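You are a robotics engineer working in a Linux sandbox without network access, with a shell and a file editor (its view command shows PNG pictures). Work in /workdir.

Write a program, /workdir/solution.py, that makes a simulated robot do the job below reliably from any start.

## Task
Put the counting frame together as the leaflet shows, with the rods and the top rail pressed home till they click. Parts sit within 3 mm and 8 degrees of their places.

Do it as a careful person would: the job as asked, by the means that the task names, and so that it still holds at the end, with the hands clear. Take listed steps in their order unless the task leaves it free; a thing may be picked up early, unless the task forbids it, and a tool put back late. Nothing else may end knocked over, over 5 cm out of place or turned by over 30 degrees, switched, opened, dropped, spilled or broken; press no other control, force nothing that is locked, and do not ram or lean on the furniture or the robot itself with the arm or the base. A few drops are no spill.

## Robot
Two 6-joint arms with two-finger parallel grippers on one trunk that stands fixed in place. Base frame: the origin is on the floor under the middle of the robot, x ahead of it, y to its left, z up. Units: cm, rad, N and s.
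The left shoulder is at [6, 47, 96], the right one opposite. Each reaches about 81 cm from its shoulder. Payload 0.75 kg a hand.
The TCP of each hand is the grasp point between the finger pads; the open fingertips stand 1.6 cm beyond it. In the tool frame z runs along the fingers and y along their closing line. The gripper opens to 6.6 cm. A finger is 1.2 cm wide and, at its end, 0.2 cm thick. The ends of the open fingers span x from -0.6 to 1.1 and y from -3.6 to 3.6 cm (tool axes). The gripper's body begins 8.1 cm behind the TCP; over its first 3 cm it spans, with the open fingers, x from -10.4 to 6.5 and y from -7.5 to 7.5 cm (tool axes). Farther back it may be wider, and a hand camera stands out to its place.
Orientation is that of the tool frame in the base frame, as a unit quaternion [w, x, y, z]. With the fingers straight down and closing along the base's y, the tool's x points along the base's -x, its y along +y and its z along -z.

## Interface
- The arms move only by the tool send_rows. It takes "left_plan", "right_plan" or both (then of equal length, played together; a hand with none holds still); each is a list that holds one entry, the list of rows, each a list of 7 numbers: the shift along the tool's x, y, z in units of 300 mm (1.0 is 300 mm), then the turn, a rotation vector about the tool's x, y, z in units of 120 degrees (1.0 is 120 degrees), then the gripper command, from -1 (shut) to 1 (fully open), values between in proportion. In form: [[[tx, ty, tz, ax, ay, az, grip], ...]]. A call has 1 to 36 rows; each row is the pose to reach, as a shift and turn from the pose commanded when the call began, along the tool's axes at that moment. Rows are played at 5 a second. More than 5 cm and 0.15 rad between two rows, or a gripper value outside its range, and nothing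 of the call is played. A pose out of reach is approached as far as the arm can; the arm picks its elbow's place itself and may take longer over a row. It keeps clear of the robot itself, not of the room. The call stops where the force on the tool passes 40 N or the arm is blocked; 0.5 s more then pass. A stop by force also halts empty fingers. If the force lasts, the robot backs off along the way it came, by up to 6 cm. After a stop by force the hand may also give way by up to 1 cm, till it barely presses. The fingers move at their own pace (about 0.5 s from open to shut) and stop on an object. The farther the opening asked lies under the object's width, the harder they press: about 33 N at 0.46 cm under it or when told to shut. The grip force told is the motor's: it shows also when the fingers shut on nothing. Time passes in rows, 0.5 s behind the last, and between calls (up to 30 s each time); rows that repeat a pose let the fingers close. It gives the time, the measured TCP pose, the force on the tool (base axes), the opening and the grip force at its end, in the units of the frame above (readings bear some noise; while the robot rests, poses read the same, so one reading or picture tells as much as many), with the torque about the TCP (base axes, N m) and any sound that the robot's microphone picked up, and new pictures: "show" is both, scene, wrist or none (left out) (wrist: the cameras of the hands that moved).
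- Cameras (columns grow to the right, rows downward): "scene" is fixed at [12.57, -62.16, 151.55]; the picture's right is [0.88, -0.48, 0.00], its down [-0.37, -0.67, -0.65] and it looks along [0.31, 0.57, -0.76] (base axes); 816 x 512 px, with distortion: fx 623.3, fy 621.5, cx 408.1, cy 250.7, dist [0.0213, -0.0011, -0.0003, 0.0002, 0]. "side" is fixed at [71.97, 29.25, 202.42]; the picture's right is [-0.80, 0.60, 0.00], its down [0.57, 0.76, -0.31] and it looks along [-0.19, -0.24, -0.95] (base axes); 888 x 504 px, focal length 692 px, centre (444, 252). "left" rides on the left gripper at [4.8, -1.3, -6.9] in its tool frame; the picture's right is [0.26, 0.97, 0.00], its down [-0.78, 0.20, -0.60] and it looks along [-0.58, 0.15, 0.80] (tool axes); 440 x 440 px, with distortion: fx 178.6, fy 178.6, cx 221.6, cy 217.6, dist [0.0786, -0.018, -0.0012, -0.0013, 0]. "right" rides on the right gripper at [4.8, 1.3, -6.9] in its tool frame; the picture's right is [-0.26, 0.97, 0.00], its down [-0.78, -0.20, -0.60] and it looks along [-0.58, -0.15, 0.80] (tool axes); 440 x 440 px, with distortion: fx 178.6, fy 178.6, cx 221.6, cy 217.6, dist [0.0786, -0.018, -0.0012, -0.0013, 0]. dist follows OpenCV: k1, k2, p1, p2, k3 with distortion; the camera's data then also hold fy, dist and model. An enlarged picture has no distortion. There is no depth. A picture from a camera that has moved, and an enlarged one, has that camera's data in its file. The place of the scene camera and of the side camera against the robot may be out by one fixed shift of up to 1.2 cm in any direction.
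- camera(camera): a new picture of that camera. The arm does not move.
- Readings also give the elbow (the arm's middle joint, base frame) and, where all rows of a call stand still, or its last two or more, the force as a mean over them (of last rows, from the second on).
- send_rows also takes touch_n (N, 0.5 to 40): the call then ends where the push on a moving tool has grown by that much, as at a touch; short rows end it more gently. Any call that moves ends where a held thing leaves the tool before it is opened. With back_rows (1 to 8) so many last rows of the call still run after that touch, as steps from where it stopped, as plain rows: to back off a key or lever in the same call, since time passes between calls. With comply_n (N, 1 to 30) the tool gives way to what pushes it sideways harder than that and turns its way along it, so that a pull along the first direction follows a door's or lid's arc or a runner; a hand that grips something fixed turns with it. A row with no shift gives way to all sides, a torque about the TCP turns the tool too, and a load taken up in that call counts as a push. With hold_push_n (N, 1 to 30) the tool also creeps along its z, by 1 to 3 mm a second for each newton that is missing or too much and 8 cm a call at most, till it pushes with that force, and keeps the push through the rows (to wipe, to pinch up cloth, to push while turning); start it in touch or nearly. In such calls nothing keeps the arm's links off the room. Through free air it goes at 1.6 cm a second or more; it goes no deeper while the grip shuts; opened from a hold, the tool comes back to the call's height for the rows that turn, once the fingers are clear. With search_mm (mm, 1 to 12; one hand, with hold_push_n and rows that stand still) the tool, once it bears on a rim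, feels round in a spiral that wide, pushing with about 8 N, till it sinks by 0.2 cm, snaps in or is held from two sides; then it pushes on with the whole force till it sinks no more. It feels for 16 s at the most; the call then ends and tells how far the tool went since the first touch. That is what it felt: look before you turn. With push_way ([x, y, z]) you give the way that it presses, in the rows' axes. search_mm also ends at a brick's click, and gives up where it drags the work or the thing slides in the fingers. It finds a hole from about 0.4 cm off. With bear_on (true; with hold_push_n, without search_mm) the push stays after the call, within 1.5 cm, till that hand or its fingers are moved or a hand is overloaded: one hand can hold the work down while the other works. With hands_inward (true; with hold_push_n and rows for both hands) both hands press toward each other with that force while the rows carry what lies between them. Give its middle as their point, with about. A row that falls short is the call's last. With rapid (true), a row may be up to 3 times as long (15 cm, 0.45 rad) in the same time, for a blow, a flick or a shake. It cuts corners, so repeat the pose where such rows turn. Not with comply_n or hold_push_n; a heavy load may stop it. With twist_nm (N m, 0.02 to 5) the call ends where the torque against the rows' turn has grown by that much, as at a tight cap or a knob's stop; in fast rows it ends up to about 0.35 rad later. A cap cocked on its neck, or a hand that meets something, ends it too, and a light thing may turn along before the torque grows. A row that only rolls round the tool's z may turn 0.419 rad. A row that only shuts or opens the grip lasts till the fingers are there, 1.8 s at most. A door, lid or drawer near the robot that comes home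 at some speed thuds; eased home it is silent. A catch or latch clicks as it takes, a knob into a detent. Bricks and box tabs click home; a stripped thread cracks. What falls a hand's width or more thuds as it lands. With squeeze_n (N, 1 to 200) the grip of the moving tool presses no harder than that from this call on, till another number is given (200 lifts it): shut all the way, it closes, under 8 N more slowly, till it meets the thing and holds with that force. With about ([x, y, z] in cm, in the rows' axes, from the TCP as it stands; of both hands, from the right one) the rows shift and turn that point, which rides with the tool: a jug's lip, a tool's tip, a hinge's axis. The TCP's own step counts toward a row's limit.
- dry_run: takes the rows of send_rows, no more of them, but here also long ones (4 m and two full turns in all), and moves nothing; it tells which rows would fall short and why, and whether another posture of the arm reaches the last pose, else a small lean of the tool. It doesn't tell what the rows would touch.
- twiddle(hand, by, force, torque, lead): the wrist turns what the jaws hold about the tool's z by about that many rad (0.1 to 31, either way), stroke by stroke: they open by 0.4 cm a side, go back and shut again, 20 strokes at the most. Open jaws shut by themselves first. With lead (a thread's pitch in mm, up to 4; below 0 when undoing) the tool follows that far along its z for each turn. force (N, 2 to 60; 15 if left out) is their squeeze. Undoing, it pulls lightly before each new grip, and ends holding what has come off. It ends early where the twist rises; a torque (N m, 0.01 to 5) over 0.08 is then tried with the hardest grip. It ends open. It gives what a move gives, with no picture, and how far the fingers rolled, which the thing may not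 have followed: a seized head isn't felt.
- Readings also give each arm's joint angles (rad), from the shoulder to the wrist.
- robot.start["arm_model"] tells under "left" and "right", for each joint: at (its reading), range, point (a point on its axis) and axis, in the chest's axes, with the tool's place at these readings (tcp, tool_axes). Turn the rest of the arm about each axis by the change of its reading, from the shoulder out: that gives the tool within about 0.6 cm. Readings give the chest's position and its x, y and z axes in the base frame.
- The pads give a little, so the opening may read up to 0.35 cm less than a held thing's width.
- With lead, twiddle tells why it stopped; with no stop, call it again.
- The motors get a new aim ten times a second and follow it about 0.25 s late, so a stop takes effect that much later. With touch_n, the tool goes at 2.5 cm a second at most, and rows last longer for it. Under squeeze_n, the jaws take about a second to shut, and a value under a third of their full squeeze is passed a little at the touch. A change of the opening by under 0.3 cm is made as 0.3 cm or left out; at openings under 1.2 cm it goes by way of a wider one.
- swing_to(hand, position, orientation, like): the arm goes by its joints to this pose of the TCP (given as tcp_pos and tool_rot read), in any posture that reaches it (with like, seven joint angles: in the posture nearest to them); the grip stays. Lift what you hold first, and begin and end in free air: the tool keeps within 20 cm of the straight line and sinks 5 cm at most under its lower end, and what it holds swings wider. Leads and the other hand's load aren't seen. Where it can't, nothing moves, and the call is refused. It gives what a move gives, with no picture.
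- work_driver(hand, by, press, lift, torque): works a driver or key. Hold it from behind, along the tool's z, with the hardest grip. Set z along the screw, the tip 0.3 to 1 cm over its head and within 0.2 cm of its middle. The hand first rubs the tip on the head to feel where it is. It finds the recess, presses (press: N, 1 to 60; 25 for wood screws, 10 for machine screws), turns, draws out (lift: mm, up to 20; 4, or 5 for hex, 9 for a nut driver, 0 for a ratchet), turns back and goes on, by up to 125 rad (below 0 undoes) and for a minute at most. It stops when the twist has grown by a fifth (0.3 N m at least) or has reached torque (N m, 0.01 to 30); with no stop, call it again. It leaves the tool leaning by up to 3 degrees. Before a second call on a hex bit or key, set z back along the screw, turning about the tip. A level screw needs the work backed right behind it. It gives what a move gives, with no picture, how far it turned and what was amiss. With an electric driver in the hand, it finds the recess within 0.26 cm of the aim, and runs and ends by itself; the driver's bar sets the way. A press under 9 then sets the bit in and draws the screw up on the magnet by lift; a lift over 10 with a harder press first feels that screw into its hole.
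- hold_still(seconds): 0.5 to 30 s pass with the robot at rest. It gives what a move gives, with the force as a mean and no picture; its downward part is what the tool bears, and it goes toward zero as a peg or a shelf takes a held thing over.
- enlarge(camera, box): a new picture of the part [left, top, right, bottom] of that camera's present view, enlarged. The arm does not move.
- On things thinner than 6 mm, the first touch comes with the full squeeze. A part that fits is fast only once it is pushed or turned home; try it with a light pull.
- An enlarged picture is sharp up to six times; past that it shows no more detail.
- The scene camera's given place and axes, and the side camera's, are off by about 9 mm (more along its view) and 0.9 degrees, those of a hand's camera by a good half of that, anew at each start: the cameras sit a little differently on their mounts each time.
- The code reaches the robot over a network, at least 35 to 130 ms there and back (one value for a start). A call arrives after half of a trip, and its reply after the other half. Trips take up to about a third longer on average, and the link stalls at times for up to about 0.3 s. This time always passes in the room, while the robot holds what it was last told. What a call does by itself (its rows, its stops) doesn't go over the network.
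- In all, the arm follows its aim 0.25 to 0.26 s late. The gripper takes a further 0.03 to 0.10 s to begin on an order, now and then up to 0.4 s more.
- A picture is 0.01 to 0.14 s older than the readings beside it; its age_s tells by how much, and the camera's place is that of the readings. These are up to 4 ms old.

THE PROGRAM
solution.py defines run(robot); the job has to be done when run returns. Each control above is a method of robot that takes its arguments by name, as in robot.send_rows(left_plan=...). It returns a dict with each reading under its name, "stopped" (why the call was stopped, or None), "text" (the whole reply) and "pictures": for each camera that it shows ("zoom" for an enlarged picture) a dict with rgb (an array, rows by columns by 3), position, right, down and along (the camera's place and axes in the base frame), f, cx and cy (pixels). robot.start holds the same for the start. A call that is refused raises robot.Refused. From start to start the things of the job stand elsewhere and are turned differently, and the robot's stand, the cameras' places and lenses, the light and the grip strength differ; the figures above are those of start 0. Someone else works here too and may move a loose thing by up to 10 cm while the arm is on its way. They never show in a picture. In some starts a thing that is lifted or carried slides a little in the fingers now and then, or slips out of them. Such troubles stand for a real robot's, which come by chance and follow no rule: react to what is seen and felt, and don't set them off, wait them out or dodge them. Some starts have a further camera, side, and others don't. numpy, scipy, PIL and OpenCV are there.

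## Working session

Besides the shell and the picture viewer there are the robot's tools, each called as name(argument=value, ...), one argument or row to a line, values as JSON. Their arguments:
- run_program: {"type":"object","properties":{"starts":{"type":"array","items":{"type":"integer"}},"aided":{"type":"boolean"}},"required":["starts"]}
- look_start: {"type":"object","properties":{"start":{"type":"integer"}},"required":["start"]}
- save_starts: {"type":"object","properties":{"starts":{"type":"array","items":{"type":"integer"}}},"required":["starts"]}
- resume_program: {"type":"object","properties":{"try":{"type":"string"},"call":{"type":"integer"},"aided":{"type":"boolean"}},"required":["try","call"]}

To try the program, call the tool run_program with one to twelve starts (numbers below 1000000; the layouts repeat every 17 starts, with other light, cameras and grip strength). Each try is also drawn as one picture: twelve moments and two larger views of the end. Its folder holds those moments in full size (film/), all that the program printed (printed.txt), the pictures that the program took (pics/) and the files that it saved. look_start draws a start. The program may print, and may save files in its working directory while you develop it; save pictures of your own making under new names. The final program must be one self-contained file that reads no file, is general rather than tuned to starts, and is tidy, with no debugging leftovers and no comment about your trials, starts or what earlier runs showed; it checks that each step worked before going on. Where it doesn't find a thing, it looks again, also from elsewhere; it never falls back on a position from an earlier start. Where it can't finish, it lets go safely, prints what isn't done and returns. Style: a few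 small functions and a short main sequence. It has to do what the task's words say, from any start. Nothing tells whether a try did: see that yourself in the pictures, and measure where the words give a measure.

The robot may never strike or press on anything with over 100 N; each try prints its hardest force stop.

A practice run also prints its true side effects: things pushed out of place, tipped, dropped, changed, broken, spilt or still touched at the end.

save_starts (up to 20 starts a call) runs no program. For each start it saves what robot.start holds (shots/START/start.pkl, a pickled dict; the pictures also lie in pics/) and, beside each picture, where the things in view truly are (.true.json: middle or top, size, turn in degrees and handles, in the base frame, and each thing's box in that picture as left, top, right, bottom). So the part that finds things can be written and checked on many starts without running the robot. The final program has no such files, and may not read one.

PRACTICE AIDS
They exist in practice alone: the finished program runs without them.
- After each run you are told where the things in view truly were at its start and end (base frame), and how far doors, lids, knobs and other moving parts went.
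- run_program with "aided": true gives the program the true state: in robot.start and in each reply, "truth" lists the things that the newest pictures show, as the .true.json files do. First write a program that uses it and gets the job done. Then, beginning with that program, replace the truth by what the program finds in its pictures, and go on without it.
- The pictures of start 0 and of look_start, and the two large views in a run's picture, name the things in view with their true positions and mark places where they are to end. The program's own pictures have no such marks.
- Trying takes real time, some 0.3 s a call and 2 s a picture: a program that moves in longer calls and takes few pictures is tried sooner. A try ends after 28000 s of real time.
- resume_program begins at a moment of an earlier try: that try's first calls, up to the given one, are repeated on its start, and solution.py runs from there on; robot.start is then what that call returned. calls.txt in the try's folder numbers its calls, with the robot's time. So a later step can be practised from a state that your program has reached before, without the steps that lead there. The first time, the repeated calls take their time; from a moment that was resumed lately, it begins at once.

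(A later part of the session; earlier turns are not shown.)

run_program(
  starts=[0],
  aided=true,
)

```text
start 0: the program ran to its end; ended at 66 s after 35 calls; force stops 0; side effects: none; picture: runs/003_start0/film.png
truly, at the start (base frame, cm): counting frame stand middle [57.3, -9.2, 81.6], turned -93.0 degrees; yellow counting bead middle [44.4, 18.6, 73.9], turned -119.0 degrees; yellow counting bead middle [45.3, -37.6, 73.9], turned 52.0 degrees; yellow counting bead middle [67.2, 17.1, 73.9], turned -35.0 degrees; yellow counting bead middle [48.3, 10.8, 73.9], turned 10.0 degrees; red counting bead middle [37.8, 17.2, 73.9], turned -117.0 degrees; yellow counting bead middle [37.3, -36.8, 73.9], turned 148.0 degrees; yellow counting bead middle [50.9, 20.0, 73.9], turned 98.0 degrees; yellow counting bead middle [35.1, 1.2, 73.9], turned -91.0 degrees; green counting bead middle [47.7, -19.9, 73.9], turned -71.0 degrees; red counting bead middle [46.4, -30.2, 73.9], turned 177.0 degrees; yellow counting bead middle [34.2, -10.0, 73.9], turned 30.0 degrees; yellow counting bead middle [41.2, 7.5, 73.9], turned 64.0 degrees; yellow counting bead middle [56.1, -24.1, 73.9], turned 21.0 degrees; yellow counting bead middle [39.2, -25.3, 73.9], turned 156.0 degrees; red counting bead middle [58.4, 11.2, 73.9], turned 111.0 degrees
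truly, at the end (base frame, cm): counting frame stand middle [57.3, -9.2, 81.6], turned -93.0 degrees; yellow counting bead middle [44.4, 18.6, 73.9], turned -119.0 degrees; yellow counting bead middle [45.3, -37.6, 73.9], turned 52.0 degrees; yellow counting bead middle [67.2, 17.1, 73.9], turned -35.0 degrees; yellow counting bead middle [48.3, 10.8, 73.9], turned 10.0 degrees; red counting bead middle [37.8, 17.2, 73.9], turned -117.0 degrees; yellow counting bead middle [37.3, -36.8, 73.9], turned 148.0 degrees; yellow counting bead middle [50.9, 20.0, 73.9], turned 98.0 degrees; yellow counting bead middle [35.1, 1.2, 73.9], turned -91.0 degrees; green counting bead middle [47.7, -19.9, 73.9], turned -71.0 degrees; red counting bead middle [46.4, -30.2, 73.9], turned 177.0 degrees; yellow counting bead middle [34.2, -10.0, 73.9], turned 30.0 degrees; yellow counting bead middle [41.2, 7.5, 73.9], turned 64.0 degrees; yellow counting bead middle [56.1, -24.1, 73.9], turned 21.0 degrees; yellow counting bead middle [39.2, -25.3, 73.9], turned 156.0 degrees; red counting bead middle [58.4, 11.2, 73.9], turned 111.0 degrees
431198120117 [0.859, 0.161, 0.0, 1.799, -0.145, 1.094, 0.916]
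right cmd [45. -5. 97.] err [-4.   -3.21  1.33] [  0.58 -10.31   0.11] F [-11.6, -15.6, -5.9] None 32.7
2.043088674545288 [0.887, 0.508, 0.0, 1.108, -0.134, 1.405, 1.686]
right cmd [57. -5. 97.] err [-7.59 -2.84  2.87] [ -0.33 -10.23   9.85] F [-9.0, -7.8, -2.2] None 34.1
1.6641204357147217 [0.773, 0.937, 0.0, 0.271, -0.119, 1.796, 1.962]
right cmd [42.  0. 97.] err [-7.79 -5.56 -1.71] [-2.3  -9.08  9.31] F [9.9, 18.3, 1.5] None 37.1
2.277207851409912 [1.033, 0.483, 0.0, 1.246, -0.154, 1.353, 0.897]
right cmd [40. 10. 90.] err [-8.1  -6.11 -0.57] [ -0.69 -10.22   9.53] F [-9.1, -21.8, -3.0] None 38.9
1.499828815460205 [1.155, 0.805, 0.0, 0.883, -0.164, 1.384, 1.012]
right cmd [ 40.  -9. 100.] err [-6.96 -5.51 -1.4 ] [-1.49 -9.65  9.65] F [8.3, 12.4, 0.6] None 41.2
1.8538296222686768 [0.944, 0.171, 0.0, 1.609, -0.15, 1.272, 0.812]
right cmd [ 30. -35. 105.] err [-3.03 -7.13 -1.82] [  0.   -10.22   9.42] F [10.5, 3.9, 3.1] None 44.0
left cmd [ 40.  -5. 100.] err [-2.57  6.89  1.48] [-0.34 -0.11  0.11] F [-8.4, 14.0, -4.2] None 47.3
[0.962, 0.89, 0.0, 0.298, 0.002, 1.95, 0.963]
left cmd [45. -9. 97.] err [-7.56 10.87  4.49] [ -0.32 -20.11   0.17] F [-7.9, 12.4, -4.3] None 48.0
[0.962, 0.89, 0.0, 0.297, 0.002, 1.95, 0.963]
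left cmd [45. -5. 97.] err [-7.43 10.76  2.72] [  1.46 -19.05   0.4 ] F [11.6, -18.5, 3.5] None 50.2
[1.03, 0.464, 0.0, 1.157, -0.304, 1.375, 0.288]
left cmd [57. -5. 97.] err [-9.37 11.05  8.24] [ -1.14 -20.04   2.77] F [-13.2, 15.5, -8.0] None 52.3
[0.864, 0.819, 0.0, 0.347, -0.26, 1.73, -0.733]
left cmd [57. -9. 95.] err [-9.3  15.01 10.05] [ -1.14 -20.04   2.77] F [-12.1, 14.2, -5.9] None 53.0
[0.864, 0.829, 0.0, 0.333, -0.26, 1.735, -0.735]
left cmd [45. 10. 90.] err [-7.64 14.15  5.06] [ -0.04 -19.06   2.52] F [10.6, -9.7, 0.6] None 55.6
[0.747, 0.014, 0.0, 1.969, -0.284, 0.935, 0.15]
left cmd [40. 15. 82.] err [-4.55 13.67  4.96] [ -1.5  -20.5    2.88] F [1.0, -2.8, 6.4] None 57.8
[0.675, 0.021, 0.0, 2.29, -0.393, 0.572, 1.03]
left cmd [55. 18. 85.] err [-7.15 14.6   9.21] [ -1.15 -19.94   3.  ] F [-13.2, 4.8, -2.7] None 59.7
[0.384, 0.145, 0.0, 1.831, -0.157, 0.843, 0.52]
left cmd [45. 18. 90.] err [-7.62 14.23  5.12] [ -1.14 -19.39   3.34] F [12.8, -5.8, -1.3] None 63.1
[0.532, -0.147, 0.0, 2.152, -0.216, 0.85, -0.86]
left cmd [ 40.   5. 100.] err [-10.61  14.41   3.73] [ -1.04 -19.92   2.76] F [-5.2, 10.3, -5.8] None 66.5
[1.028, -0.12, 0.0, 1.826, -0.307, 1.257, 1.145]
```

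```bash
cd /workdir; head -90 runs/003_start0/printed.txt | cut -c1-260; python3 -c "
import pickle
L=pickle.load(open('runs/003_start0/log.pkl','rb'))['log']
for i in [2,6,7]: print(i,[l for l in L[i]['r']['text'].split('\n') if not l.startswith(('left_','right_','chest'))])
"
```

```text
/workdir/runs/003_start0 2 ['Refused', 'start']
left cmd [ 25.  35. 107.] err [ 0.07 -0.21 -0.05] [-0.34  0.11  0.11] F [8.5, -7.6, 4.6] None 2.4
time_s: 2.4
left_tcp_pos: [25.07, 34.79, 106.95]
left_tool_rot: [-0.001, -0.001, 1.0, -0.003]
left_wrist_force: [8.5, -7.6, 4.6]
left_wrist_torque: [-0.12, -0.32, 0.02]
left_grip_width: 6.61
left_grip_force: 0.0
left_joint angles: [0.564, -0.44, 0.0, 1.97, 0.007, 1.609, 0.565]
left_elbow: [-0.21, 50.9, 125.69]
right_tcp_pos: [26.88, -10.85, 106.94]
right_tool_rot: [-0.003, 0.0, 1.0, -0.004]
right_wrist_force: [-0.4, -1.8, -2.1]
right_wrist_torque: [0.24, -0.16, -0.03]
right_grip_width: 6.61
right_grip_force: 0.0
right_joint angles: [1.047, 0.211, 0.0, 1.265, 0.0, 1.676, 1.045]
right_elbow: [12.08, -36.51, 124.11]
left joints allow a turn about the tool's z of: [3.491, -2.443]
chest position: [0.01, -0.0, 96.0]
chest axes: [[1.0, 0.0, 0.0], [0.0, 1.0, 0.0], [0.0, 0.0, 1.0]]
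dict_keys(['stopped', 'text', 'time_s', 'left_tcp_pos', 'left_tool_rot', 'left_wrist_force', 'left_wrist_torque', 'left_grip_width', 'left_grip_force', 'left_joint angles', 'left_elbow', 'right_tcp_pos', 'right_tool_rot', 'right_wrist_force', 'right_wrist_torq
right cmd [ 40.  -9. 100.] err [-0.05 -0.06  0.21] [0.   0.11 0.  ] F [-15.0, -15.5, -7.0] None 4.2
time_s: 4.2
left_tcp_pos: [25.04, 34.82, 106.92]
left_tool_rot: [-0.001, -0.002, 1.0, -0.003]
left_wrist_force: [9.3, -5.4, 4.2]
left_wrist_torque: [-0.1, -0.24, 0.01]
left_grip_width: 6.61
left_grip_force: 0.1
left_joint angles: [0.564, -0.44, 0.0, 1.97, 0.007, 1.609, 0.565]
left_elbow: [-0.21, 50.9, 125.69]
right_tcp_pos: [39.95, -9.06, 100.21]
right_tool_rot: [-0.001, 0.0, 1.0, 0.0]
right_wrist_force: [-15.0, -15.5, -7.0]
right_wrist_torque: [0.21, -0.34, -0.02]
right_grip_width: 6.61
right_grip_force: 0.1
right_joint angles: [0.84, 0.56, 0.0, 0.944, 0.002, 1.637, 0.84]
right_elbow: [20.0, -31.39, 118.2]
right joints allow a turn about the tool's z of: [2.094, -3.84]
chest position: [0.01, -0.0, 96.0]
chest axes: [[1.0, 0.0, 0.0], [0.0, 1.0, 0.0], [0.0, 0.0, 1.0]]
dict_keys(['stopped', 'text', 'time_s', 'left_tcp_pos', 'left_tool_rot', 'left_wrist_force', 'left_wrist_torque', 'left_grip_width', 'left_grip_force', 'left_joint angles', 'left_elbow', 'right_tcp_pos', 'right_tool_rot', 'right_wrist_force', 'right_wrist_torq
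right cmd [45. -9. 97.] err [ 0.1  -0.04  0.25] [0.11 0.11 0.  ] F [-20.3, -18.0, -7.9] None 5.3
1.0908706188201904 [0.77, 0.744, 0.0, 0.721, 0.003, 1.679, 0.77]
right cmd [45. -9. 97.] err [-0.02 -0.04  0.21] [  0.36 -10.13   0.05] F [-7.8, -6.9, -0.4] None 6.4
1.0811192989349365 [0.73, 0.993, 0.0, 0.257, 0.131, 2.016, 0.775]
right cmd [40. -9. 92.] err [ 0.85 -0.32 -2.54] [-1.15 -8.41  0.09] F [18.3, 17.4, 0.3] None 7.8
1.3996405601501465 [0.775, 0.75, 0.0, 0.984, 0.127, 1.567, 0.768]
right cmd [40. -9. 97.] err [ 0.03 -0.2  -2.34] [-1.3  -8.85 -0.2 ] F [13.7, 15.3, 1.9] None 10.0
1.791503667831421 [0.89, 0.501, 0.0, 1.237, -0.138, 1.325, 0.136]
right cmd [ 50. -12.  97.] err [-0.26 -0.05  1.06] [ 0.24 -9.98  0.08] F [-9.8, -8.4, -2.2] None 12.2
1.8626682758331299 [0.714, 0.672, 0.0, 0.836, -0.113, 1.501, -0.857]
right cmd [ 57. -12.  97.] err [-3.39  0.05  1.69] [  0.24 -10.14  -0.08] F [-9.2, -6.5, -2.4] None 13.1
0.9498493671417236 [0.67, 0.962, 0.0, 0.269, -0.11, 1.77, -0.93]
right cmd [57. -9. 95.] err [-3.32 -2.9   3.52] [  0.24 -10.14  -0.08] F [-4.9, -5.1, 0.4] None 13.9
0.8968772888183594 [0.67, 0.979, 0.0, 0.239, -0.11, 1.78, -0.93]
right cmd [57.3 -9.  95. ] err [-3.57 -2.89  3.44] [  0.16 -10.06  -0.08] F [-4.1, -2.8, 1.9] None 14.8
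0.939293384552002 [0.67, 0.988, 0.0, 0.225, -0.11, 1.787, -0.932]
right cmd [57.6 -9.  95. ] err [-3.87 -2.9   3.44] [  0.16 -10.06  -0.08] F [-4.4, -3.0, 1.6] None 15.6
0.8579857349395752 [0.67, 0.988, 0.0, 0.225, -0.11, 1.789, -0.932]
right cmd [57.3 -9.  95. ] err [-3.75 -2.9   0.96] [-1.22 -8.03  0.24] F [17.5, 14.1, 1.9] None 16.6
1.050534725189209 [0.67, 0.974, 0.0, 0.333, -0.105, 1.735, -0.927]
right cmd [57. -9. 95.] err [-3.71 -3.1   0.97] [-1.14 -8.11  0.08] F [24.2, 18.7, 5.1] None 17.5
0.9490807056427002 [0.67, 0.918, 0.0, 0.443, -0.105, 1.681, -0.918]
right cmd [ 50. -20.  97.] err [-4.08 -2.88  0.6 ] [-0.6  -8.45  0.31] F [15.1, 9.4, 2.5] None 19.7
1.7506625652313232 [0.581, 0.309, 0.0, 1.442, -0.093, 1.276, -0.188]
right cmd [ 45. -30.  97.] err [-3.96 -2.86  0.17] [ 0.11 -8.83  0.46] F [13.2, 5.1, 2.5] None 21.9
1.798903465270996 [0.414, 0.012, 0.0, 1.864, -0.065, 1.124, 0.429]
right cmd [ 38. -30.  87.] err [-1.89 -2.85  0.53] [  1.03 -10.55  -0.11] F [1.7, 0.5, 6.1] None 23.6
1.5186455249786377 [0.48, 0.016, 0.0, 2.229, -0.101, 0.728, 0.552]
right cmd [ 38. -22.  82.] err [-1.49 -3.09  0.26] [  0.23 -10.15  -0.34] F [-5.3, -5.7, 3.2] None 25.4
1.436173915863037 [0.681, 0.269, 0.0, 2.096, -0.18, 0.644, 0.297]
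right cmd [ 38. -15.  85.] err [-1.86 -2.99  0.22] [  0.49 -10.22  -0.34] F [-7.1, -9.4, 0.0] None 27.6
1.8901865482330322 [0.826, 0.319, 0.0, 1.885, -0.173, 0.819, -0.452]
right cmd [ 38. -15.  95.] err [-3.75 -3.24 -1.43] [-0.92 -9.06  0.11] F [2.7, 2.0, -7.7] None 30.5
2.2656431198120117 [0.859, 0.161, 0.0, 1.799, -0.145, 1.094, 0.916]
right cmd [45. -5. 97.] err [-4.   -3.21  1.33] [  0.58 -10.31   0.11] F [-11.6, -15.6, -5.9] None 32.7
2.043088674545288 [0.887, 0.508, 0.0, 1.108, -0.134, 1.405, 1.686]
right cmd [57. -5. 97.] err [-7.59 -2.84  2.87] [ -0.33 -10.23   9.85] F [-9.0, -7.8, -2.2] None 34.1
1.6641204357147217 [0.773, 0.937, 0.0, 0.271, -0.119, 1.796, 1.962]
right cmd [42.  0. 97.] err [-7.79 -5.56 -1.71] [-2.3  -9.08  9.31] F [9.9, 18.3, 1.5] None 37.1
2.277207851409912 [1.033, 0.483, 0.0, 1.246, -0.154, 1.353, 0.897]
right cmd [40. 10. 90.] err [-8.1  -6.11 -0.57] [ -0.69 -10.22   9.53] F [-9.1, -21.8, -3.0] None 38.9
1.499828815460205 [1.155, 0.805, 0.0, 0.883, -0.164, 1.384, 1.012]
right cmd [ 40.  -9. 100.] err [-6.96 -5.51 -1.4 ] [-1.49 -9.65  9.65] F [8.3, 12.4, 0.6] None 41.2
1.8538296222686768 [0.944, 0.171, 0.0, 1.609, -0.15, 1.272, 0.812]
right cmd [ 30. -35. 105.] err [-3.03 -7.13 -1.82] [  0.   -10.22   9.42] F [10.5, 3.9, 3.1] None 44.0
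2 ['time_s: 5.3', "right joints allow a turn about the tool's z of: [2.269, -3.84]"]
6 ['time_s: 12.2', "right joints allow a turn about the tool's z of: [3.84, -2.094]"]
7 ['time_s: 13.1', 'right hand out of reach, approached as far as the arm can: row 2 (row 2: the arm is stretched; short by 0.8 cm and 0.0 rad)', "right joints allow a turn about the tool's z of: [3.84, -2.094]"]
```

```bash
cd /workdir; cat > my/kin.py <<'E'
import numpy as np, pickle
from scipy.spatial.transform import Rotation as Rot
np.set_printoptions(precision=3,suppress=True,linewidth=200)
def rot(v): return Rot.from_rotvec(v).as_matrix()
def rvec(R): return Rot.from_matrix(R).as_rotvec()
def qR(q): return Rot.from_quat([*q[1:],q[0]]).as_matrix()
J=[0,1,3,4,5,6]
class Kin:
    def __init__(s,start,side):
        m=start['arm_model'][side]; C=np.array(start['chest axes']).T; c=np.array(start['chest position'])
        s.at=np.array(m['at'])[J]; s.pt=np.array(m['point'])[J]@C.T+c; s.ax=np.array(m['axis'])[J]@C.T
        s.ax/=np.linalg.norm(s.ax,axis=1)[:,None]
        s.tcp=C@np.array(m['tcp'])+c; s.R=Rot.from_matrix(C@np.array(m['tool_axes']).T).as_matrix(); s.rng=np.array(m['range'])[J]
    def fk(s,q,jac=False):
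        R=np.eye(3); t=np.zeros(3); A=[];P=[]
        for a,p,d in zip(s.ax,s.pt,q-s.at):
            A.append(R@a);P.append(R@p+t)
            r=rot(a*d); t=R@(p-r@p)+t; R=R@r
        p=R@s.tcp+t
        if jac:
            A=np.array(A);P=np.array(P)
            return p,R@s.R,np.r_[np.cross(A,p-P).T,A.T],P
        return p,R@s.R
    def ik(s,p,R,q):
        q=q.copy()
        for _ in range(50):
            a,B,Jm,_=s.fk(q,True)
            e=np.r_[p-a,rvec(R@B.T)]
            d=np.linalg.solve(Jm,e); q+=d*min(1,0.3/np.abs(d).max())
            if np.abs(d).max()<1e-7: break
        return q
E
cat > my/t1.py <<'E'
from kin import *
D=pickle.load(open('../runs/003_start0/log.pkl','rb'))
K={s:Kin(D['start'],s) for s in ['left','right']}
k=K['right']; print(k.fk(np.zeros(6),True))
for l in D['log']:
    s=l['side'];r=l['r'];q=np.array(r[s+'_joint angles'])[J]
    p,R=K[s].fk(q)
    print(s,p-r[s+'_tcp_pos'],np.degrees(rvec(R@qR(r[s+'_tool_rot']).T)), K[s].ik(l['cp'],l['cR'],q)-q if l is D['log'][0] or l is D['log'][1] or l is D['log'][2] else '')
E
cd my; python3 t1.py | head -30; python3 -c "
from PIL import Image
import glob
fs=sorted(glob.glob('../runs/003_start0/pics/*_right.png'))
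fs=[fs[i] for i in [2,4,5,7,13,14,15,16,20,21,23,24]]
W=Image.new('RGB',(440*4,440*3))
for i,f in enumerate(fs): W.paste(Image.open(f),((i%4)*440,(i//4)*440))
W.save('m.png')"
```

```text
(array([ 11.954, -47.001, 175.965]), array([[ 1.   , -0.001, -0.001],
       [ 0.001,  1.   , -0.   ],
       [ 0.001,  0.   ,  1.   ]]), array([[ 0.001, 79.965, 49.969,  0.005, 19.971,  0.002],
       [ 5.944, -0.002, -0.001,  0.001, -0.001, -0.006],
       [-0.   , -5.944,  0.011,  0.   ,  0.008,  0.   ],
       [ 0.   ,  0.   ,  0.   , -0.   ,  0.   , -0.   ],
       [ 0.   ,  1.   ,  1.   ,  0.   ,  1.   , -0.   ],
       [ 1.   ,  0.   , -0.   ,  1.   , -0.   ,  1.   ]]), array([[  6.01 , -47.   ,  91.19 ],
       [  6.01 , -47.   ,  96.   ],
       [ 11.964, -46.999, 125.997],
       [ 11.956, -46.997, 145.995],
       [ 11.962, -46.996, 155.994],
       [ 11.961, -46.999, 166.465]]))
left [ 0.001 -0.012 -0.024] [-0.074 -0.066 -0.033] [-0.001 -0.004  0.    -0.007  0.007 -0.002]
right [0.026 0.003 0.076] [ 0.106 -0.107 -0.044] [ 0.001  0.003  0.004 -0.001 -0.006  0.   ]
right [-0.014  0.005 -0.013] [-0.084  0.048 -0.033] [ 0.002 -0.006  0.019 -0.002 -0.015  0.002]
right [-0.056  0.017 -0.025] [-0.118  0.031  0.079] 
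right [ 0.018 -0.007 -0.003] [-0.024 -0.049 -0.141] 
right [0.038 0.007 0.074] [ 0.1   -0.053 -0.013] 
right [-0.005 -0.033 -0.075] [-0.109 -0.009 -0.105] 
right [ 0.026 -0.058 -0.081] [-0.107  0.045  0.013] 
right [ 0.055 -0.024 -0.015] [ 0.018 -0.079 -0.046] 
right [ 0.013 -0.023 -0.054] [ 0.021 -0.063  0.032] 
right [-0.019 -0.037 -0.06 ] [-0.046  0.029  0.021] 
right [ 0.05  -0.029  0.03 ] [ 0.097 -0.09  -0.064] 
right [ 0.064 -0.044  0.006] [ 0.008 -0.052 -0.104] 
right [ 0.029 -0.021  0.034] [-0.021  0.068 -0.045] 
right [ 0.014 -0.025  0.008] [ 0.044 -0.041  0.004] 
right [0.031 0.019 0.009] [ 0.083  0.032 -0.058] 
right [0.008 0.043 0.022] [ 0.041 -0.018  0.138] 
```

View /workdir/my/m.png

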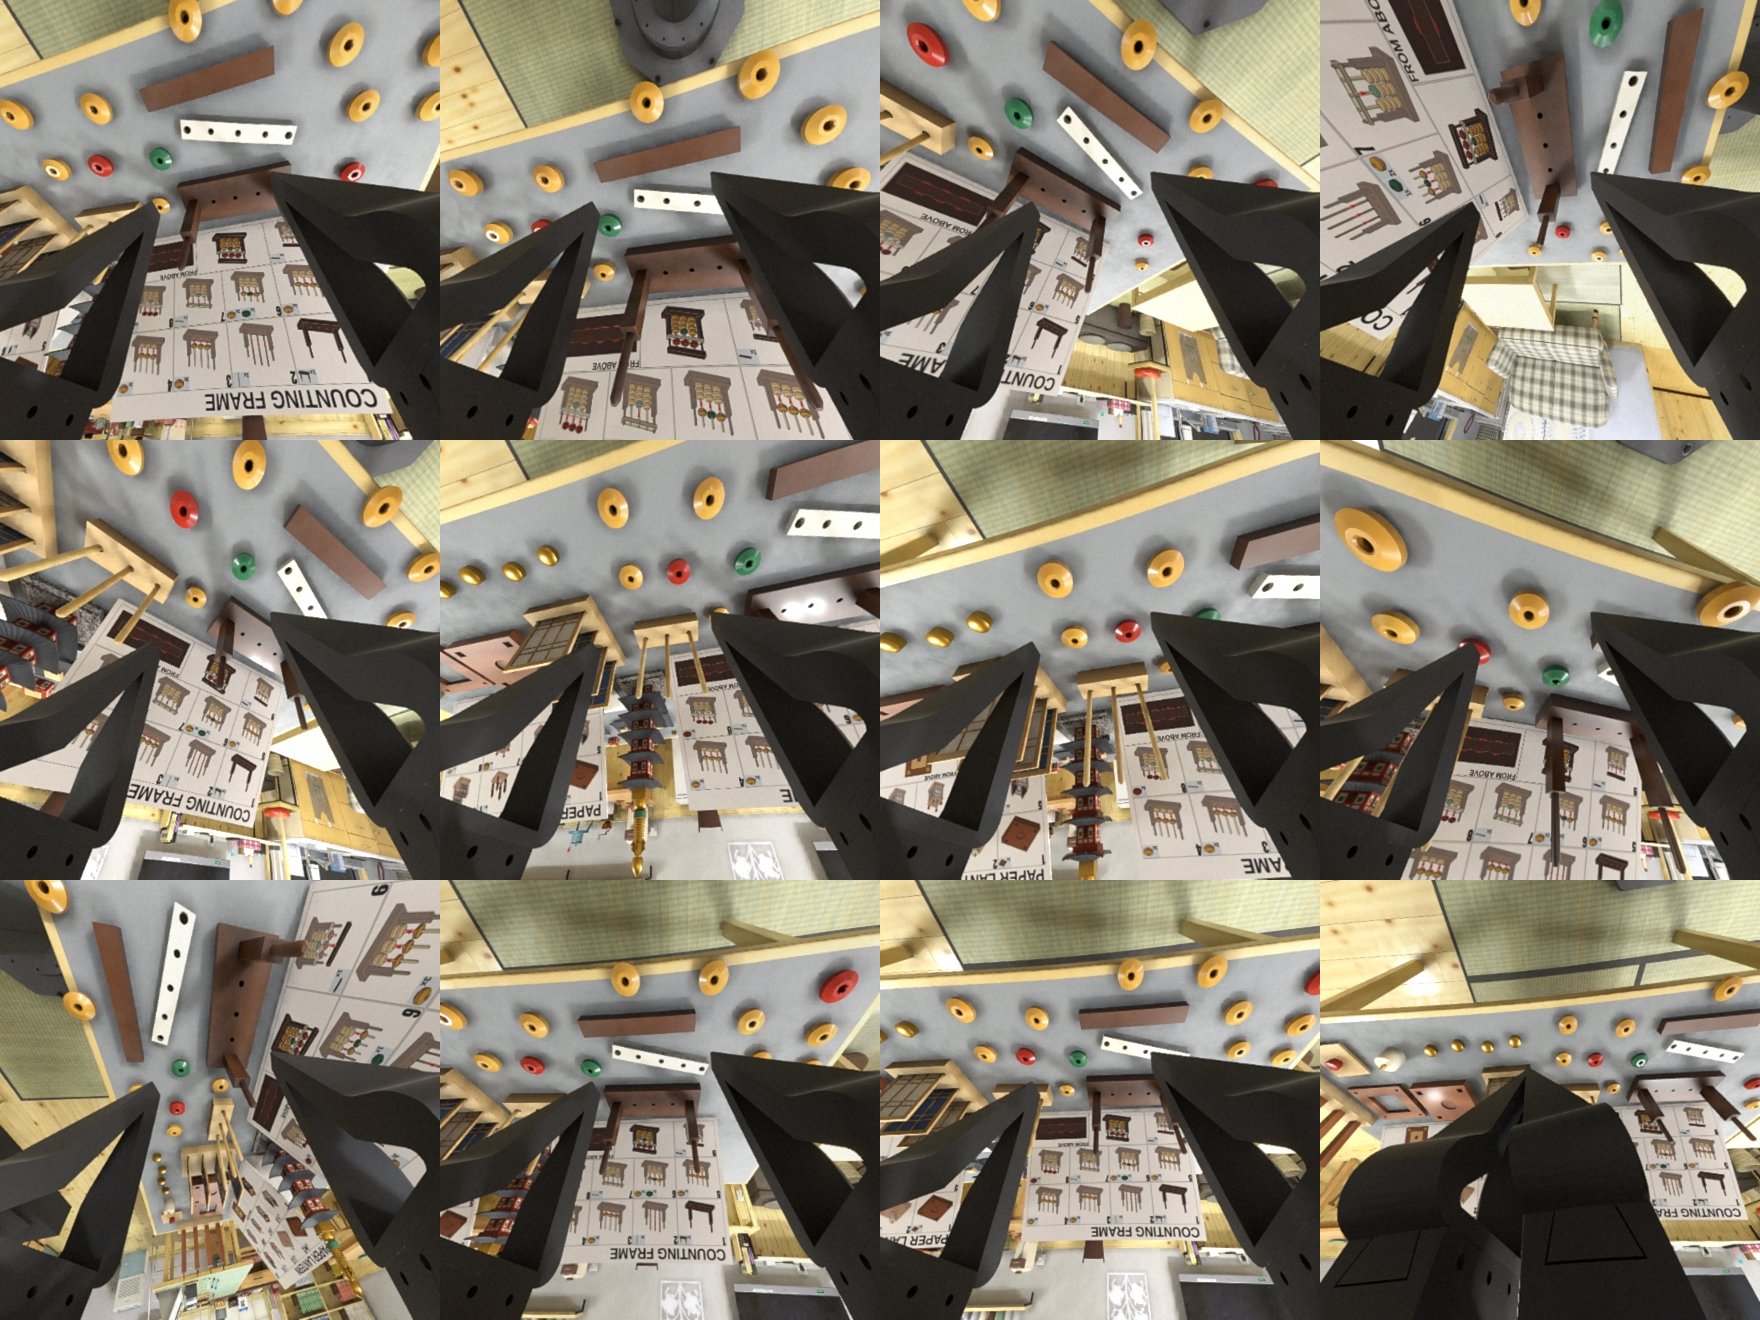

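```bash
cd /workdir; cat > my/exp_head.py <<'E'
import pickle, time, os
import numpy as np
from scipy.spatial.transform import Rotation as Rot
np.set_printoptions(precision=3, suppress=True, linewidth=200)
DOWN = np.diag([-1.0, 1.0, -1.0])
def rot(v): return Rot.from_rotvec(v).as_matrix()
def rvec(R): return Rot.from_matrix(R).as_rotvec()
def facing(yaw, pitch=0, roll=0):
    return rot([0, 0, np.radians(yaw)]) @ rot([0, -np.radians(pitch), 0]) @ DOWN @ rot([0,0,np.radians(roll)])
LOG = []
J=[0,1,3,4,5,6]
class Kin:
    def __init__(s,start,side):
        m=start['arm_model'][side]; C=np.array(start['chest axes']).T; c=np.array(start['chest position'])
        s.at=np.array(m['at'])[J]; s.pt=np.array(m['point'])[J]@C.T+c; s.ax=np.array(m['axis'])[J]@C.T
        s.ax/=np.linalg.norm(s.ax,axis=1)[:,None]
        s.tcp=C@np.array(m['tcp'])+c; s.R=Rot.from_matrix(C@np.array(m['tool_axes']).T).as_matrix(); s.rng=np.array(m['range'])[J]
    def fk(s,q,jac=False):
        R=np.eye(3); t=np.zeros(3); A=[];P=[]
        for a,p,d in zip(s.ax,s.pt,q-s.at):
            A.append(R@a);P.append(R@p+t)
            r=rot(a*d); t=R@(p-r@p)+t; R=R@r
        p=R@s.tcp+t
        if jac:
            A=np.array(A);P=np.array(P)
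            return p,R@s.R,np.r_[np.cross(A,p-P).T,A.T],P
        return p,R@s.R
    def ik(s,p,R,q):
        q=q.copy()
        for _ in range(50):
            a,B,Jm,_=s.fk(q,True)
            e=np.r_[p-a,rvec(R@B.T)]
            d=np.linalg.solve(Jm,e); q+=d*min(1,0.3/np.abs(d).max())
            if np.abs(d).max()<1e-7: break
        return q
class Arm:
    def __init__(s, robot, side):
        s.robot, s.side, s.grip = robot, side, 1.0
        s.k = Kin(robot.start, side)
        s.take(robot.start); s.cp, s.cR = s.p.copy(), s.R.copy()
    def take(s, r):
        s.r = r
        s.p = np.array(r[s.side + "_tcp_pos"]); q = r[s.side + "_tool_rot"]
        s.R = Rot.from_quat([*q[1:], q[0]]).as_matrix()
        s.q = np.array(r[s.side + "_joint angles"])[J]
    def ok(s, p, R, lim=58.5):
        return np.linalg.norm(np.array(p) - 20 * R[:, 2] - s.k.pt[1]) < lim
    def swing(s, p, R):
        q = Rot.from_matrix(R).as_quat()
        r = s.robot.swing_to(hand=s.side, position=[float(v) for v in p], orientation=[float(v) for v in (q[3], *q[:3])])
        s.cp, s.cR = np.array(p, float), R
        s.take(r); s.log(r, "swing"); return r
    def log(s, r, tag):
        LOG.append(dict(r=r, side=s.side, cp=s.cp, cR=s.cR, tag=tag))
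        print(len(LOG) - 1, tag, s.side, "cmd", s.cp, "err", s.p - s.cp, "dq", 1000*(s.k.ik(s.cp, s.cR, s.q) - s.q).round(3), "F", r[s.side + "_wrist_force"], r["stopped"], r["time_s"], [l for l in r['text'].split('\n') if not l.startswith(('left','right_','right joints','chest','time'))])
    def go(s, p, R, grip=None, step=3.0, hold=1, tag="", **kw):
        if grip is not None: s.grip = grip
        d = s.cR.T @ (np.array(p) - s.cp); w = rvec(s.cR.T @ R)
        n = int(max(1, np.ceil(np.linalg.norm(d) / step), np.ceil(np.linalg.norm(w) / 0.13)))
        rows = [[*(d * k / n / 30), *(w * k / n / np.radians(120)), s.grip] for k in range(1, n + 1)]
        rows += [rows[-1]] * hold
        r = s.robot.send_rows(**{s.side + "_plan": [[[float(v) for v in row] for row in rows]]}, **kw)
        s.cp, s.cR = np.array(p, float), R
        s.take(r); s.log(r, tag)
        return r
    def goq(s, q, **kw):
        return s.go(*s.k.fk(q), **kw)
E
cat my/exp_head.py - > solution.py <<'E'
def run(robot):
    R, L = Arm(robot, "right"), Arm(robot, "left")
    L.swing([25, 38, 107], facing(0))
    R.swing([42, -14, 98], facing(30, 15))
    q0 = R.k.ik(R.cp, R.cR, R.q)
    # joint by joint staircase
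    for j in range(6):
        for d in [0.1, 0, -0.02, -0.04, -0.03, -0.02, -0.01, 0.01, 0.04, 0]:
            q = q0.copy(); q[j] += d * (1 if j < 3 else 2) * (-1 if j in (1,2) else 1)
            R.goq(q, show="wrist" if d in (0.1, -0.04, 0.04) else "none", tag=f"j{j}")
    rng = np.random.default_rng(0)
    n = 0
    while n < 40:
        p = np.array([rng.uniform(36, 55), rng.uniform(-30, 5), rng.uniform(93, 100)])
        Rm = facing(rng.uniform(-10, 80), rng.uniform(0, 35))
        if R.ok(p, Rm):
            R.go(p, Rm, show="wrist", tag="rand"); n += 1
    R.go([40, -12, 95], facing(90, 20), show="both")
    for cam, box in [("scene", [250, 0, 570, 300]), ("side", [330, 100, 570, 340])]:
        LOG.append(dict(r=robot.enlarge(camera=cam, box=box), tag="zoom"))
    pickle.dump(dict(start=robot.start, log=LOG), open("log.pkl", "wb"))
E
```

```text
(no output)
```

run_program(
  starts=[0],
  aided=true,
)

```text
start 0: the program ran to its end; ended at 149 s after 105 calls; force stops 0; side effects: none; picture: runs/004_start0/film.png
truly, at the start (base frame, cm): counting frame stand middle [57.3, -9.2, 81.6], turned -93.0 degrees; yellow counting bead middle [44.4, 18.6, 73.9], turned -119.0 degrees; yellow counting bead middle [45.3, -37.6, 73.9], turned 52.0 degrees; yellow counting bead middle [67.2, 17.1, 73.9], turned -35.0 degrees; yellow counting bead middle [48.3, 10.8, 73.9], turned 10.0 degrees; red counting bead middle [37.8, 17.2, 73.9], turned -117.0 degrees; yellow counting bead middle [37.3, -36.8, 73.9], turned 148.0 degrees; yellow counting bead middle [50.9, 20.0, 73.9], turned 98.0 degrees; yellow counting bead middle [35.1, 1.2, 73.9], turned -91.0 degrees; green counting bead middle [47.7, -19.9, 73.9], turned -71.0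 degrees; red counting bead middle [46.4, -30.2, 73.9], turned 177.0 degrees; yellow counting bead middle [34.2, -10.0, 73.9], turned 30.0 degrees; yellow counting bead middle [41.2, 7.5, 73.9], turned 64.0 degrees; yellow counting bead middle [56.1, -24.1, 73.9], turned 21.0 degrees; yellow counting bead middle [39.2, -25.3, 73.9], turned 156.0 degrees; red counting bead middle [58.4, 11.2, 73.9], turned 111.0 degrees
truly, at the end (base frame, cm): counting frame stand middle [57.3, -9.2, 81.6], turned -93.0 degrees; yellow counting bead middle [44.4, 18.6, 73.9], turned -119.0 degrees; yellow counting bead middle [45.3, -37.6, 73.9], turned 52.0 degrees; yellow counting bead middle [67.2, 17.1, 73.9], turned -35.0 degrees; yellow counting bead middle [48.3, 10.8, 73.9], turned 10.0 degrees; red counting bead middle [37.8, 17.2, 73.9], turned -117.0 degrees; yellow counting bead middle [37.3, -36.8, 73.9], turned 148.0 degrees; yellow counting bead middle [50.9, 20.0, 73.9], turned 98.0 degrees; yellow counting bead middle [35.1, 1.2, 73.9], turned -91.0 degrees; green counting bead middle [47.7, -19.9, 73.9], turned -71.0 degrees; red counting bead middle [46.4, -30.2, 73.9], turned 177.0 degrees; yellow counting bead middle [34.2, -10.0, 73.9], turned 30.0 degrees; yellow counting bead middle [41.2, 7.5, 73.9], turned 64.0 degrees; yellow counting bead middle [56.1, -24.1, 73.9], turned 21.0 degrees; yellow counting bead middle [39.2, -25.3, 73.9], turned 156.0 degrees; red counting bead middle [58.4, 11.2, 73.9], turned 111.0 degrees
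d [ 36.189 -17.223  93.55 ] err [ 0.181 -0.057 -0.61 ] dq [  5. -14.  -1.  -1.   9.   1.] F [4.3, 4.1, 1.6] None 110.8 []
86 rand right cmd [ 43.235 -14.958  96.422] err [-0.405 -0.102 -0.492] dq [ -3.   2. -16.   1.   3.  -3.] F [-11.5, -7.6, -0.6] None 112.6 []
87 rand right cmd [ 41.868 -20.556  99.042] err [ 0.082  0.156 -1.692] dq [ -1. -42.   3.  -5.  -3.   5.] F [11.0, 7.8, -1.5] None 113.9 []
88 rand right cmd [51.434 -6.624 99.709] err [ 0.076 -0.496 -0.949] dq [  6.  -2. -24.   0.   6.   9.] F [-19.5, -14.0, -5.9] None 115.9 []
89 rand right cmd [ 52.353 -21.35   93.989] err [-0.243 -0.01  -2.439] dq [ -0. -47.   1.  -2.  -6.   8.] F [16.1, 7.8, -1.7] None 118.0 []
90 rand right cmd [ 39.174 -16.155  99.372] err [ 0.316  0.155 -1.802] dq [  5. -44.   6.  -4.   6.   3.] F [11.5, 8.5, -1.1] None 119.9 []
91 rand right cmd [ 39.688 -11.589  96.664] err [-0.148 -0.321 -0.634] dq [  2.  -2. -17.   0.   6.  -5.] F [-6.8, -11.4, -1.9] None 122.1 []
92 rand right cmd [ 46.857 -29.776  98.409] err [-0.227  0.006 -0.599] dq [ -1.  -2. -15.   1.   8.   0.] F [-13.4, -2.7, -3.8] None 125.1 []
93 rand right cmd [ 42.074 -23.437  97.708] err [-0.224 -0.213 -1.208] dq [  5. -17. -14.  -8.   8.   4.] F [-4.9, -4.0, -6.2] None 127.8 []
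94 rand right cmd [ 39.367 -16.418  93.44 ] err [-0.247 -0.312 -0.42 ] dq [  2.  -0. -16.   1.   2.  -2.] F [-10.9, -10.3, -3.0] None 130.0 []
95 rand right cmd [43.507  0.573 96.306] err [-0.457 -0.433 -0.866] dq [ -2.   6. -32.   6.   3.  -5.] F [-12.6, -14.2, -2.3] None 131.9 []
96 rand right cmd [ 53.391 -25.541  93.515] err [-0.211  0.121 -1.925] dq [ -3. -37.   0.  -7.   2.   8.] F [6.2, 4.3, -2.5] None 134.9 []
97 rand right cmd [ 48.047 -12.62   94.145] err [-0.177 -0.33  -0.785] dq [  3.  -3. -21.   3.  11.  -7.] F [-15.3, -11.5, -3.8] None 137.3 []
98 rand right cmd [ 49.507 -13.888  96.552] err [-0.147  0.018 -0.642] dq [ -2.  -6. -13.  -3.   5.  -5.] F [-15.7, -10.5, -3.7] None 138.6 []
99 rand right cmd [ 46.996 -23.097  98.657] err [-0.056  0.087 -1.807] dq [ -0. -39.   4.  -3. -10.   3.] F [12.8, 7.7, -0.1] None 140.6 []
100 rand right cmd [39.476  3.706 98.606] err [-0.096 -0.336 -0.806] dq [  2.   4. -30.   0.  12.  -1.] F [-9.4, -18.5, -4.6] None 143.4 []
101 rand right cmd [47.454 -7.071 99.396] err [-0.394 -0.049 -2.436] dq [ -3. -24. -32.  -3.  12.   1.] F [-4.4, -6.0, -6.1] None 145.3 []
102  right cmd [ 40. -12.  95.] err [-0.1   0.02 -1.37] dq [ -3. -25.  -4.   6.   6.  -5.] F [8.0, 7.7, -0.4] None 148.7 []
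```

```bash
cd /workdir; sed -e 's/cmd \[[^]]*\] //; s/right //; s/None.*//' runs/004_start0/printed.txt | tr -s ' ' | cut -c1-200 | head -75
```

```text
0 swing left err [ 0.18 -0.18 -0.36] dq [ -5. -23. 1. 0. -1. -7.] F [8.2, -5.8, 6.5] 
1 swing err [-0.22 0.05 -0.09] dq [-2. -0. -0. -6. -7. -2.] F [1.0, 1.3, 5.8] 
2 j0 err [-0.006 -0.188 -0.36 ] dq [ 4. -2. -7. -3. 3. -2.] F [-3.3, -3.9, 0.7] 
3 j0 err [-0.16 -0.03 -0.37] dq [-0. -2. -7. -3. 3. -0.] F [-3.2, -1.7, 0.9] 
4 j0 err [-0.193 0.006 -0.47 ] dq [-2. -4. -7. -1. 3. -0.] F [-7.8, -7.0, -1.9] 
5 j0 err [-0.171 -0.014 -0.48 ] dq [-2. -5. -7. 1. 1. -0.] F [-2.3, 0.0, 2.2] 
6 j0 err [ 0.046 -0.286 -0.51 ] dq [ 7. -5. -7. -1. 1. 1.] F [-4.2, -4.3, -0.8] 
7 j0 err [-0.003 -0.264 -0.52 ] dq [ 3. -5. -7. 3. -0. -4.] F [-4.2, -4.9, -1.6] 
8 j0 err [-0.058 -0.218 -0.51 ] dq [ 2. -5. -7. 3. 1. -2.] F [-2.2, -1.7, 0.3] 
9 j0 err [-0.068 -0.298 -0.55 ] dq [ 5. -5. -7. -1. -4. 1.] F [-3.9, -3.0, 0.6] 
10 j0 err [-0.052 -0.293 -0.58 ] dq [ 5. -5. -7. -1. -4. -0.] F [-2.9, -3.0, 1.5] 
11 j0 err [-0.2 -0.16 -0.56] dq [-0. -5. -7. -1. -4. -0.] F [-5.9, -3.2, 0.9] 
12 j1 err [ 0.029 -0.002 -2.243] dq [ 2. -41. -5. -1. -4. 1.] F [5.2, 3.8, -3.9] 
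13 j1 err [-0.15 -0.15 -0.21] dq [ 2. 2. -7. -3. -4. 1.] F [-0.8, -0.2, 4.4] 
14 j1 err [-0.162 -0.181 -0.193] dq [ 2. 1. -7. -3. -2. -0.] F [-1.1, -1.5, 3.8] 
15 j1 err [-0.169 -0.168 -0.256] dq [ 2. -0. -7. -3. -2. -0.] F [-3.0, -4.6, 2.0] 
16 j1 err [-0.167 -0.186 -0.745] dq [ 2. -10. -7. -1. -4. -0.] F [-5.8, -6.4, -1.9] 
17 j1 err [-0.152 -0.171 -1.213] dq [ 2. -20. -5. -1. -4. -0.] F [-5.3, -5.9, -4.7] 
18 j1 err [-0.173 -0.172 -1.682] dq [ 2. -30. -5. -3. -6. -0.] F [-3.4, -2.7, -5.5] 
19 j1 err [-0.114 -0.094 -2.278] dq [ 2. -43. -3. -3. -4. -0.] F [7.0, 8.0, -1.6] 
20 j1 err [-0.034 -0.057 -2.15 ] dq [ 2. -40. -3. -1. -4. -0.] F [7.9, 7.6, -1.8] 
21 j1 err [-0.1 -0.16 -0.21] dq [-0. -0. -3. 3. -4. -4.] F [-3.0, -3.5, 1.7] 
22 j2 err [-0.222 -0.164 -0.525] dq [-0. -4. -9. 1. -6. -4.] F [-11.4, -11.3, -4.5] 
23 j2 err [-0.06 -0.06 -0.19] dq [-0. -4. -0. 1. -6. -4.] F [4.9, 2.7, 4.8] 
24 j2 err [0.055 0.042 0.004] dq [-0. -4. 6. 1. -6. -4.] F [1.6, 0.6, 5.1] 
25 j2 err [-0.011 -0.027 -0.172] dq [-0. -4. 2. 3. -2. -6.] F [2.5, 2.1, 5.3] 
26 j2 err [-0.209 -0.238 -0.548] dq [-0. -5. -6. 3. -7. -6.] F [-7.6, -8.5, -0.1] 
27 j2 err [-0.275 -0.288 -0.706] dq [ -0. -7. -11. 3. -6. -6.] F [-10.8, -9.4, -2.9] 
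28 j2 err [-0.329 -0.325 -0.867] dq [ -0. -7. -16. 3. -2. -6.] F [-5.0, -5.5, -0.6] 
29 j2 err [-0.279 -0.212 -0.776] dq [ -0. -7. -11. -1. -2. -6.] F [-10.1, -9.6, -4.4] 
30 j2 err [-0.27 -0.255 -0.888] dq [ -0. -7. -13. 1. -2. -6.] F [-7.5, -9.7, -4.4] 
31 j2 err [-0.04 -0.03 -0.43] dq [-0. -7. -1. 1. -0. -6.] F [0.9, 1.7, 2.9] 
32 j3 err [ 0.055 -0.155 -0.478] dq [-0. -7. -1. 9. -0. -4.] F [-4.2, -4.9, -1.0] 
33 j3 err [-0.21 0. -0.51] dq [-0. -7. -1. -8. -6. -2.] F [-4.1, -3.2, -0.2] 
34 j3 err [-0.218 -0.011 -0.503] dq [-0. -7. -1. -6. -6. -2.] F [-6.2, -5.5, 0.2] 
35 j3 err [-0.187 -0.019 -0.515] dq [-0. -9. -1. -4. -6. -2.] F [-5.9, -6.2, -1.3] 
36 j3 err [-0.083 -0.109 -0.505] dq [-0. -9. -1. 2. -6. -2.] F [-4.4, -4.7, 0.6] 
37 j3 err [-0.028 -0.151 -0.503] dq [-0. -9. -1. 6. -6. -2.] F [-0.3, -0.2, 2.4] 
38 j3 err [-0.074 -0.095 -0.508] dq [-0. -9. -1. 2. -4. 1.] F [-1.4, -2.4, 0.7] 
39 j3 err [-0.067 -0.066 -0.519] dq [-0. -9. -1. 2. -4. 1.] F [-4.2, -2.7, 0.1] 
40 j3 err [-0.043 -0.122 -0.558] dq [-0. -9. -1. 4. -4. 1.] F [-3.2, -2.9, 0.9] 
41 j3 err [-0.02 0. -0.52] dq [-0. -9. -1. -1. 1. -0.] F [-1.3, -2.1, 0.7] 
42 j4 err [ 0.011 -0.027 -0.496] dq [ 2. -9. -1. -1. 2. 1.] F [-0.3, 0.6, 1.1] 
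43 j4 err [-0.18 -0.24 -0.63] dq [ 2. -11. -1. -1. -14. 3.] F [-6.7, -5.0, -0.5] 
44 j4 err [-0.196 -0.232 -0.634] dq [ 2. -11. -1. -1. -14. 1.] F [-4.3, -3.3, 0.3] 
45 j4 err [-0.115 -0.209 -0.629] dq [ 2. -11. -1. 1. -11. -0.] F [-3.1, -4.2, 0.7] 
46 j4 err [ 0.109 0.054 -0.543] dq [ 2. -11. -1. -1. 8. -0.] F [3.2, 3.5, 2.6] 
47 j4 err [-0.046 -0.092 -0.624] dq [ 2. -11. -1. -1. -2. -0.] F [-5.9, -6.5, -2.2] 
48 j4 err [ 0.121 0.054 -0.573] dq [ 2. -11. -1. -1. 7. -0.] F [1.1, 2.0, 2.3] 
49 j4 err [ 0.061 0.048 -0.614] dq [ 2. -11. -1. -1. 7. -0.] F [-0.3, -1.1, 0.9] 
50 j4 err [ 0.043 0.065 -0.604] dq [ -0. -11. -1. -1. 6. -0.] F [-0.3, -0.6, 0.6] 
51 j4 err [-0.14 -0.07 -0.66] dq [ -0. -11. -1. -1. -4. -2.] F [-1.3, -1.4, 2.3] 
52 j5 err [-0.1 0.001 -0.66 ] dq [ -2. -11. -3. 3. -0. -3.] F [-3.3, -4.5, -1.1] 
53 j5 err [-0.11 0. -0.68] dq [ -2. -12. -3. 3. -0. -11.] F [3.1, 3.2, 4.5] 
54 j5 err [-0.13 0.01 -0.7 ] dq [ -0. -12. -3. -3. -0. -4.] F [-3.5, -2.9, -0.6] 
55 j5 err [-0.09 -0.04 -0.71] dq [ -0. -12. -3. 1. -0. -10.] F [-1.3, -0.8, 1.7] 
56 j5 err [-0.11 -0.01 -0.75] dq [ -0. -12. -3. -1. -0. -1.] F [-3.9, -3.1, -0.4] 
57 j5 err [-0.12 -0. -0.75] dq [ -0. -12. -3. -3. -0. 5.] F [-1.3, -0.9, 0.3] 
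58 j5 err [-0.12 -0.01 -0.76] dq [ -0. -12. -3. -1. -0. 1.] F [-3.6, -2.5, -1.3] 
59 j5 err [-0.13 -0.03 -0.77] dq [ -0. -12. -3. -1. -2. 2.] F [-2.8, -3.6, -0.9] 
60 j5 err [-0.12 -0.04 -0.77] dq [ -0. -12. -3. -1. -2. 1.] F [0.9, -0.6, 3.1] 
61 j5 err [-0.09 -0.08 -0.73] dq [ -0. -12. -3. 3. -2. -6.] F [-1.8, -2.4, 0.6] 
62 rand err [-0.162 0.147 -0.147] dq [ -3. -5. 6. -9. -11. 1.] F [2.3, 1.8, 5.4] 
63 rand err [-0.372 -0.062 -1.006] dq [ -5. -3. -24. 9. 10. -8.] F [-15.0, -11.7, -3.2] 
64 rand err [ 0.199 0.264 -2.012] dq [ -1. -43. 3. -5. 7. 4.] F [14.5, 7.0, -1.6] 
65 rand err [ 0.083 -0.231 -0.61 ] dq [ 3. -7. -7. -1. -1. -0.] F [-12.9, -21.3, -6.3] 
66 rand err [-0.048 0.17 -1.274] dq [ -7. -37. 4. 10. -3. -11.] F [10.0, 7.7, 1.6] 
67 rand err [-0.29 -0.202 -0.716] dq [ -1. -2. -21. 4. 11. -12.] F [-13.8, -8.3, -1.9] 
68 rand err [-0.025 -0.154 -2.696] dq [ 0. -45. -14. 4. 7. -6.] F [2.2, 2.2, -5.7] 
69 rand err [-0.149 0.075 -1.55 ] dq [ -3. -28. -2. -4. -1. 4.] F [3.8, 3.1, -0.9] 
70 rand err [-0.075 0.099 -0.832] dq [ -0. -18. 8. -11. -12. 14.] F [5.5, 4.7, 3.4] 
71 rand err [-0.215 0.032 -0.635] dq [ -3. -2. -17. -1. 9. 1.] F [-15.1, -8.9, -5.6] 
72 rand err [ 0.285 0.118 -1.974] dq [ 1. -47. 6. 3. 3. -4.] F [12.9, 13.5, 0.8] 
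73 rand err [-0.326 -0.018 -1.695] dq [ -6. -36. -4. 8. -0. -8.] F [13.5, 8.6, -0.1] 
74 rand err [-0.488 -0.133 -0.625] dq [ -1. 6. -29. -4. 9. 5.] F [-15.5, -7.9, -5.2] 
```

```bash
cd /workdir/my; cat > t2.py <<'E'
from kin import *
import cv2
from scipy.optimize import least_squares
D=pickle.load(open('../runs/004_start0/log.pkl','rb'))
print(D['log'][2]['r']['truth'] if 0 else type(D['log'][2]['r']['truth']), str(D['log'][2]['r']['truth'])[:600])
E
python3 t2.py; ls ../runs/004_start0/pics | head -20
```

```text
<class 'list'> [{'name': 'counting frame stand', 'centre': [57.3, -9.2, 81.6], 'size': [20.0, 8.4, 17.3], 'yaw': -93.0, 'tilt': 0, 'foot_top_z': [73.0, 90.3]}, {'name': 'yellow counting bead', 'centre': [44.4, 18.6, 73.9], 'size': [3.6, 3.6, 1.9], 'yaw': -119.0, 'tilt': 0, 'foot_top_z': [73.0, 74.9]}, {'name': 'yellow counting bead', 'centre': [45.3, -37.6, 73.9], 'size': [3.6, 3.6, 1.9], 'yaw': 52.0, 'tilt': 0, 'foot_top_z': [73.0, 74.9]}, {'name': 'yellow counting bead', 'centre': [67.2, 17.1, 73.9], 'size': [3.6, 3.6, 1.9], 'yaw': -35.0, 'tilt': 0, 'foot_top_z': [73.0, 74.9]}, {'name': 'yellow counting be
000_left.json
000_left.png
000_right.json
000_right.png
000_scene.json
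000_scene.png
000_side.json
000_side.png
003_right.json
003_right.png
007_right.json
007_right.png
013_right.json
013_right.png
015_right.json
015_right.png
019_right.json
019_right.png
024_right.json
024_right.png
```

```bash
cd /workdir/my; python3 -c "
from PIL import Image
import glob
fs=sorted(glob.glob('../runs/004_start0/pics/*_zoom.png'))
W=Image.new('RGB',(888*2,512))
for i,f in enumerate(fs): W.paste(Image.open(f),(i*888,0))
W.save('m.png')"
```

```text
(no output)
```

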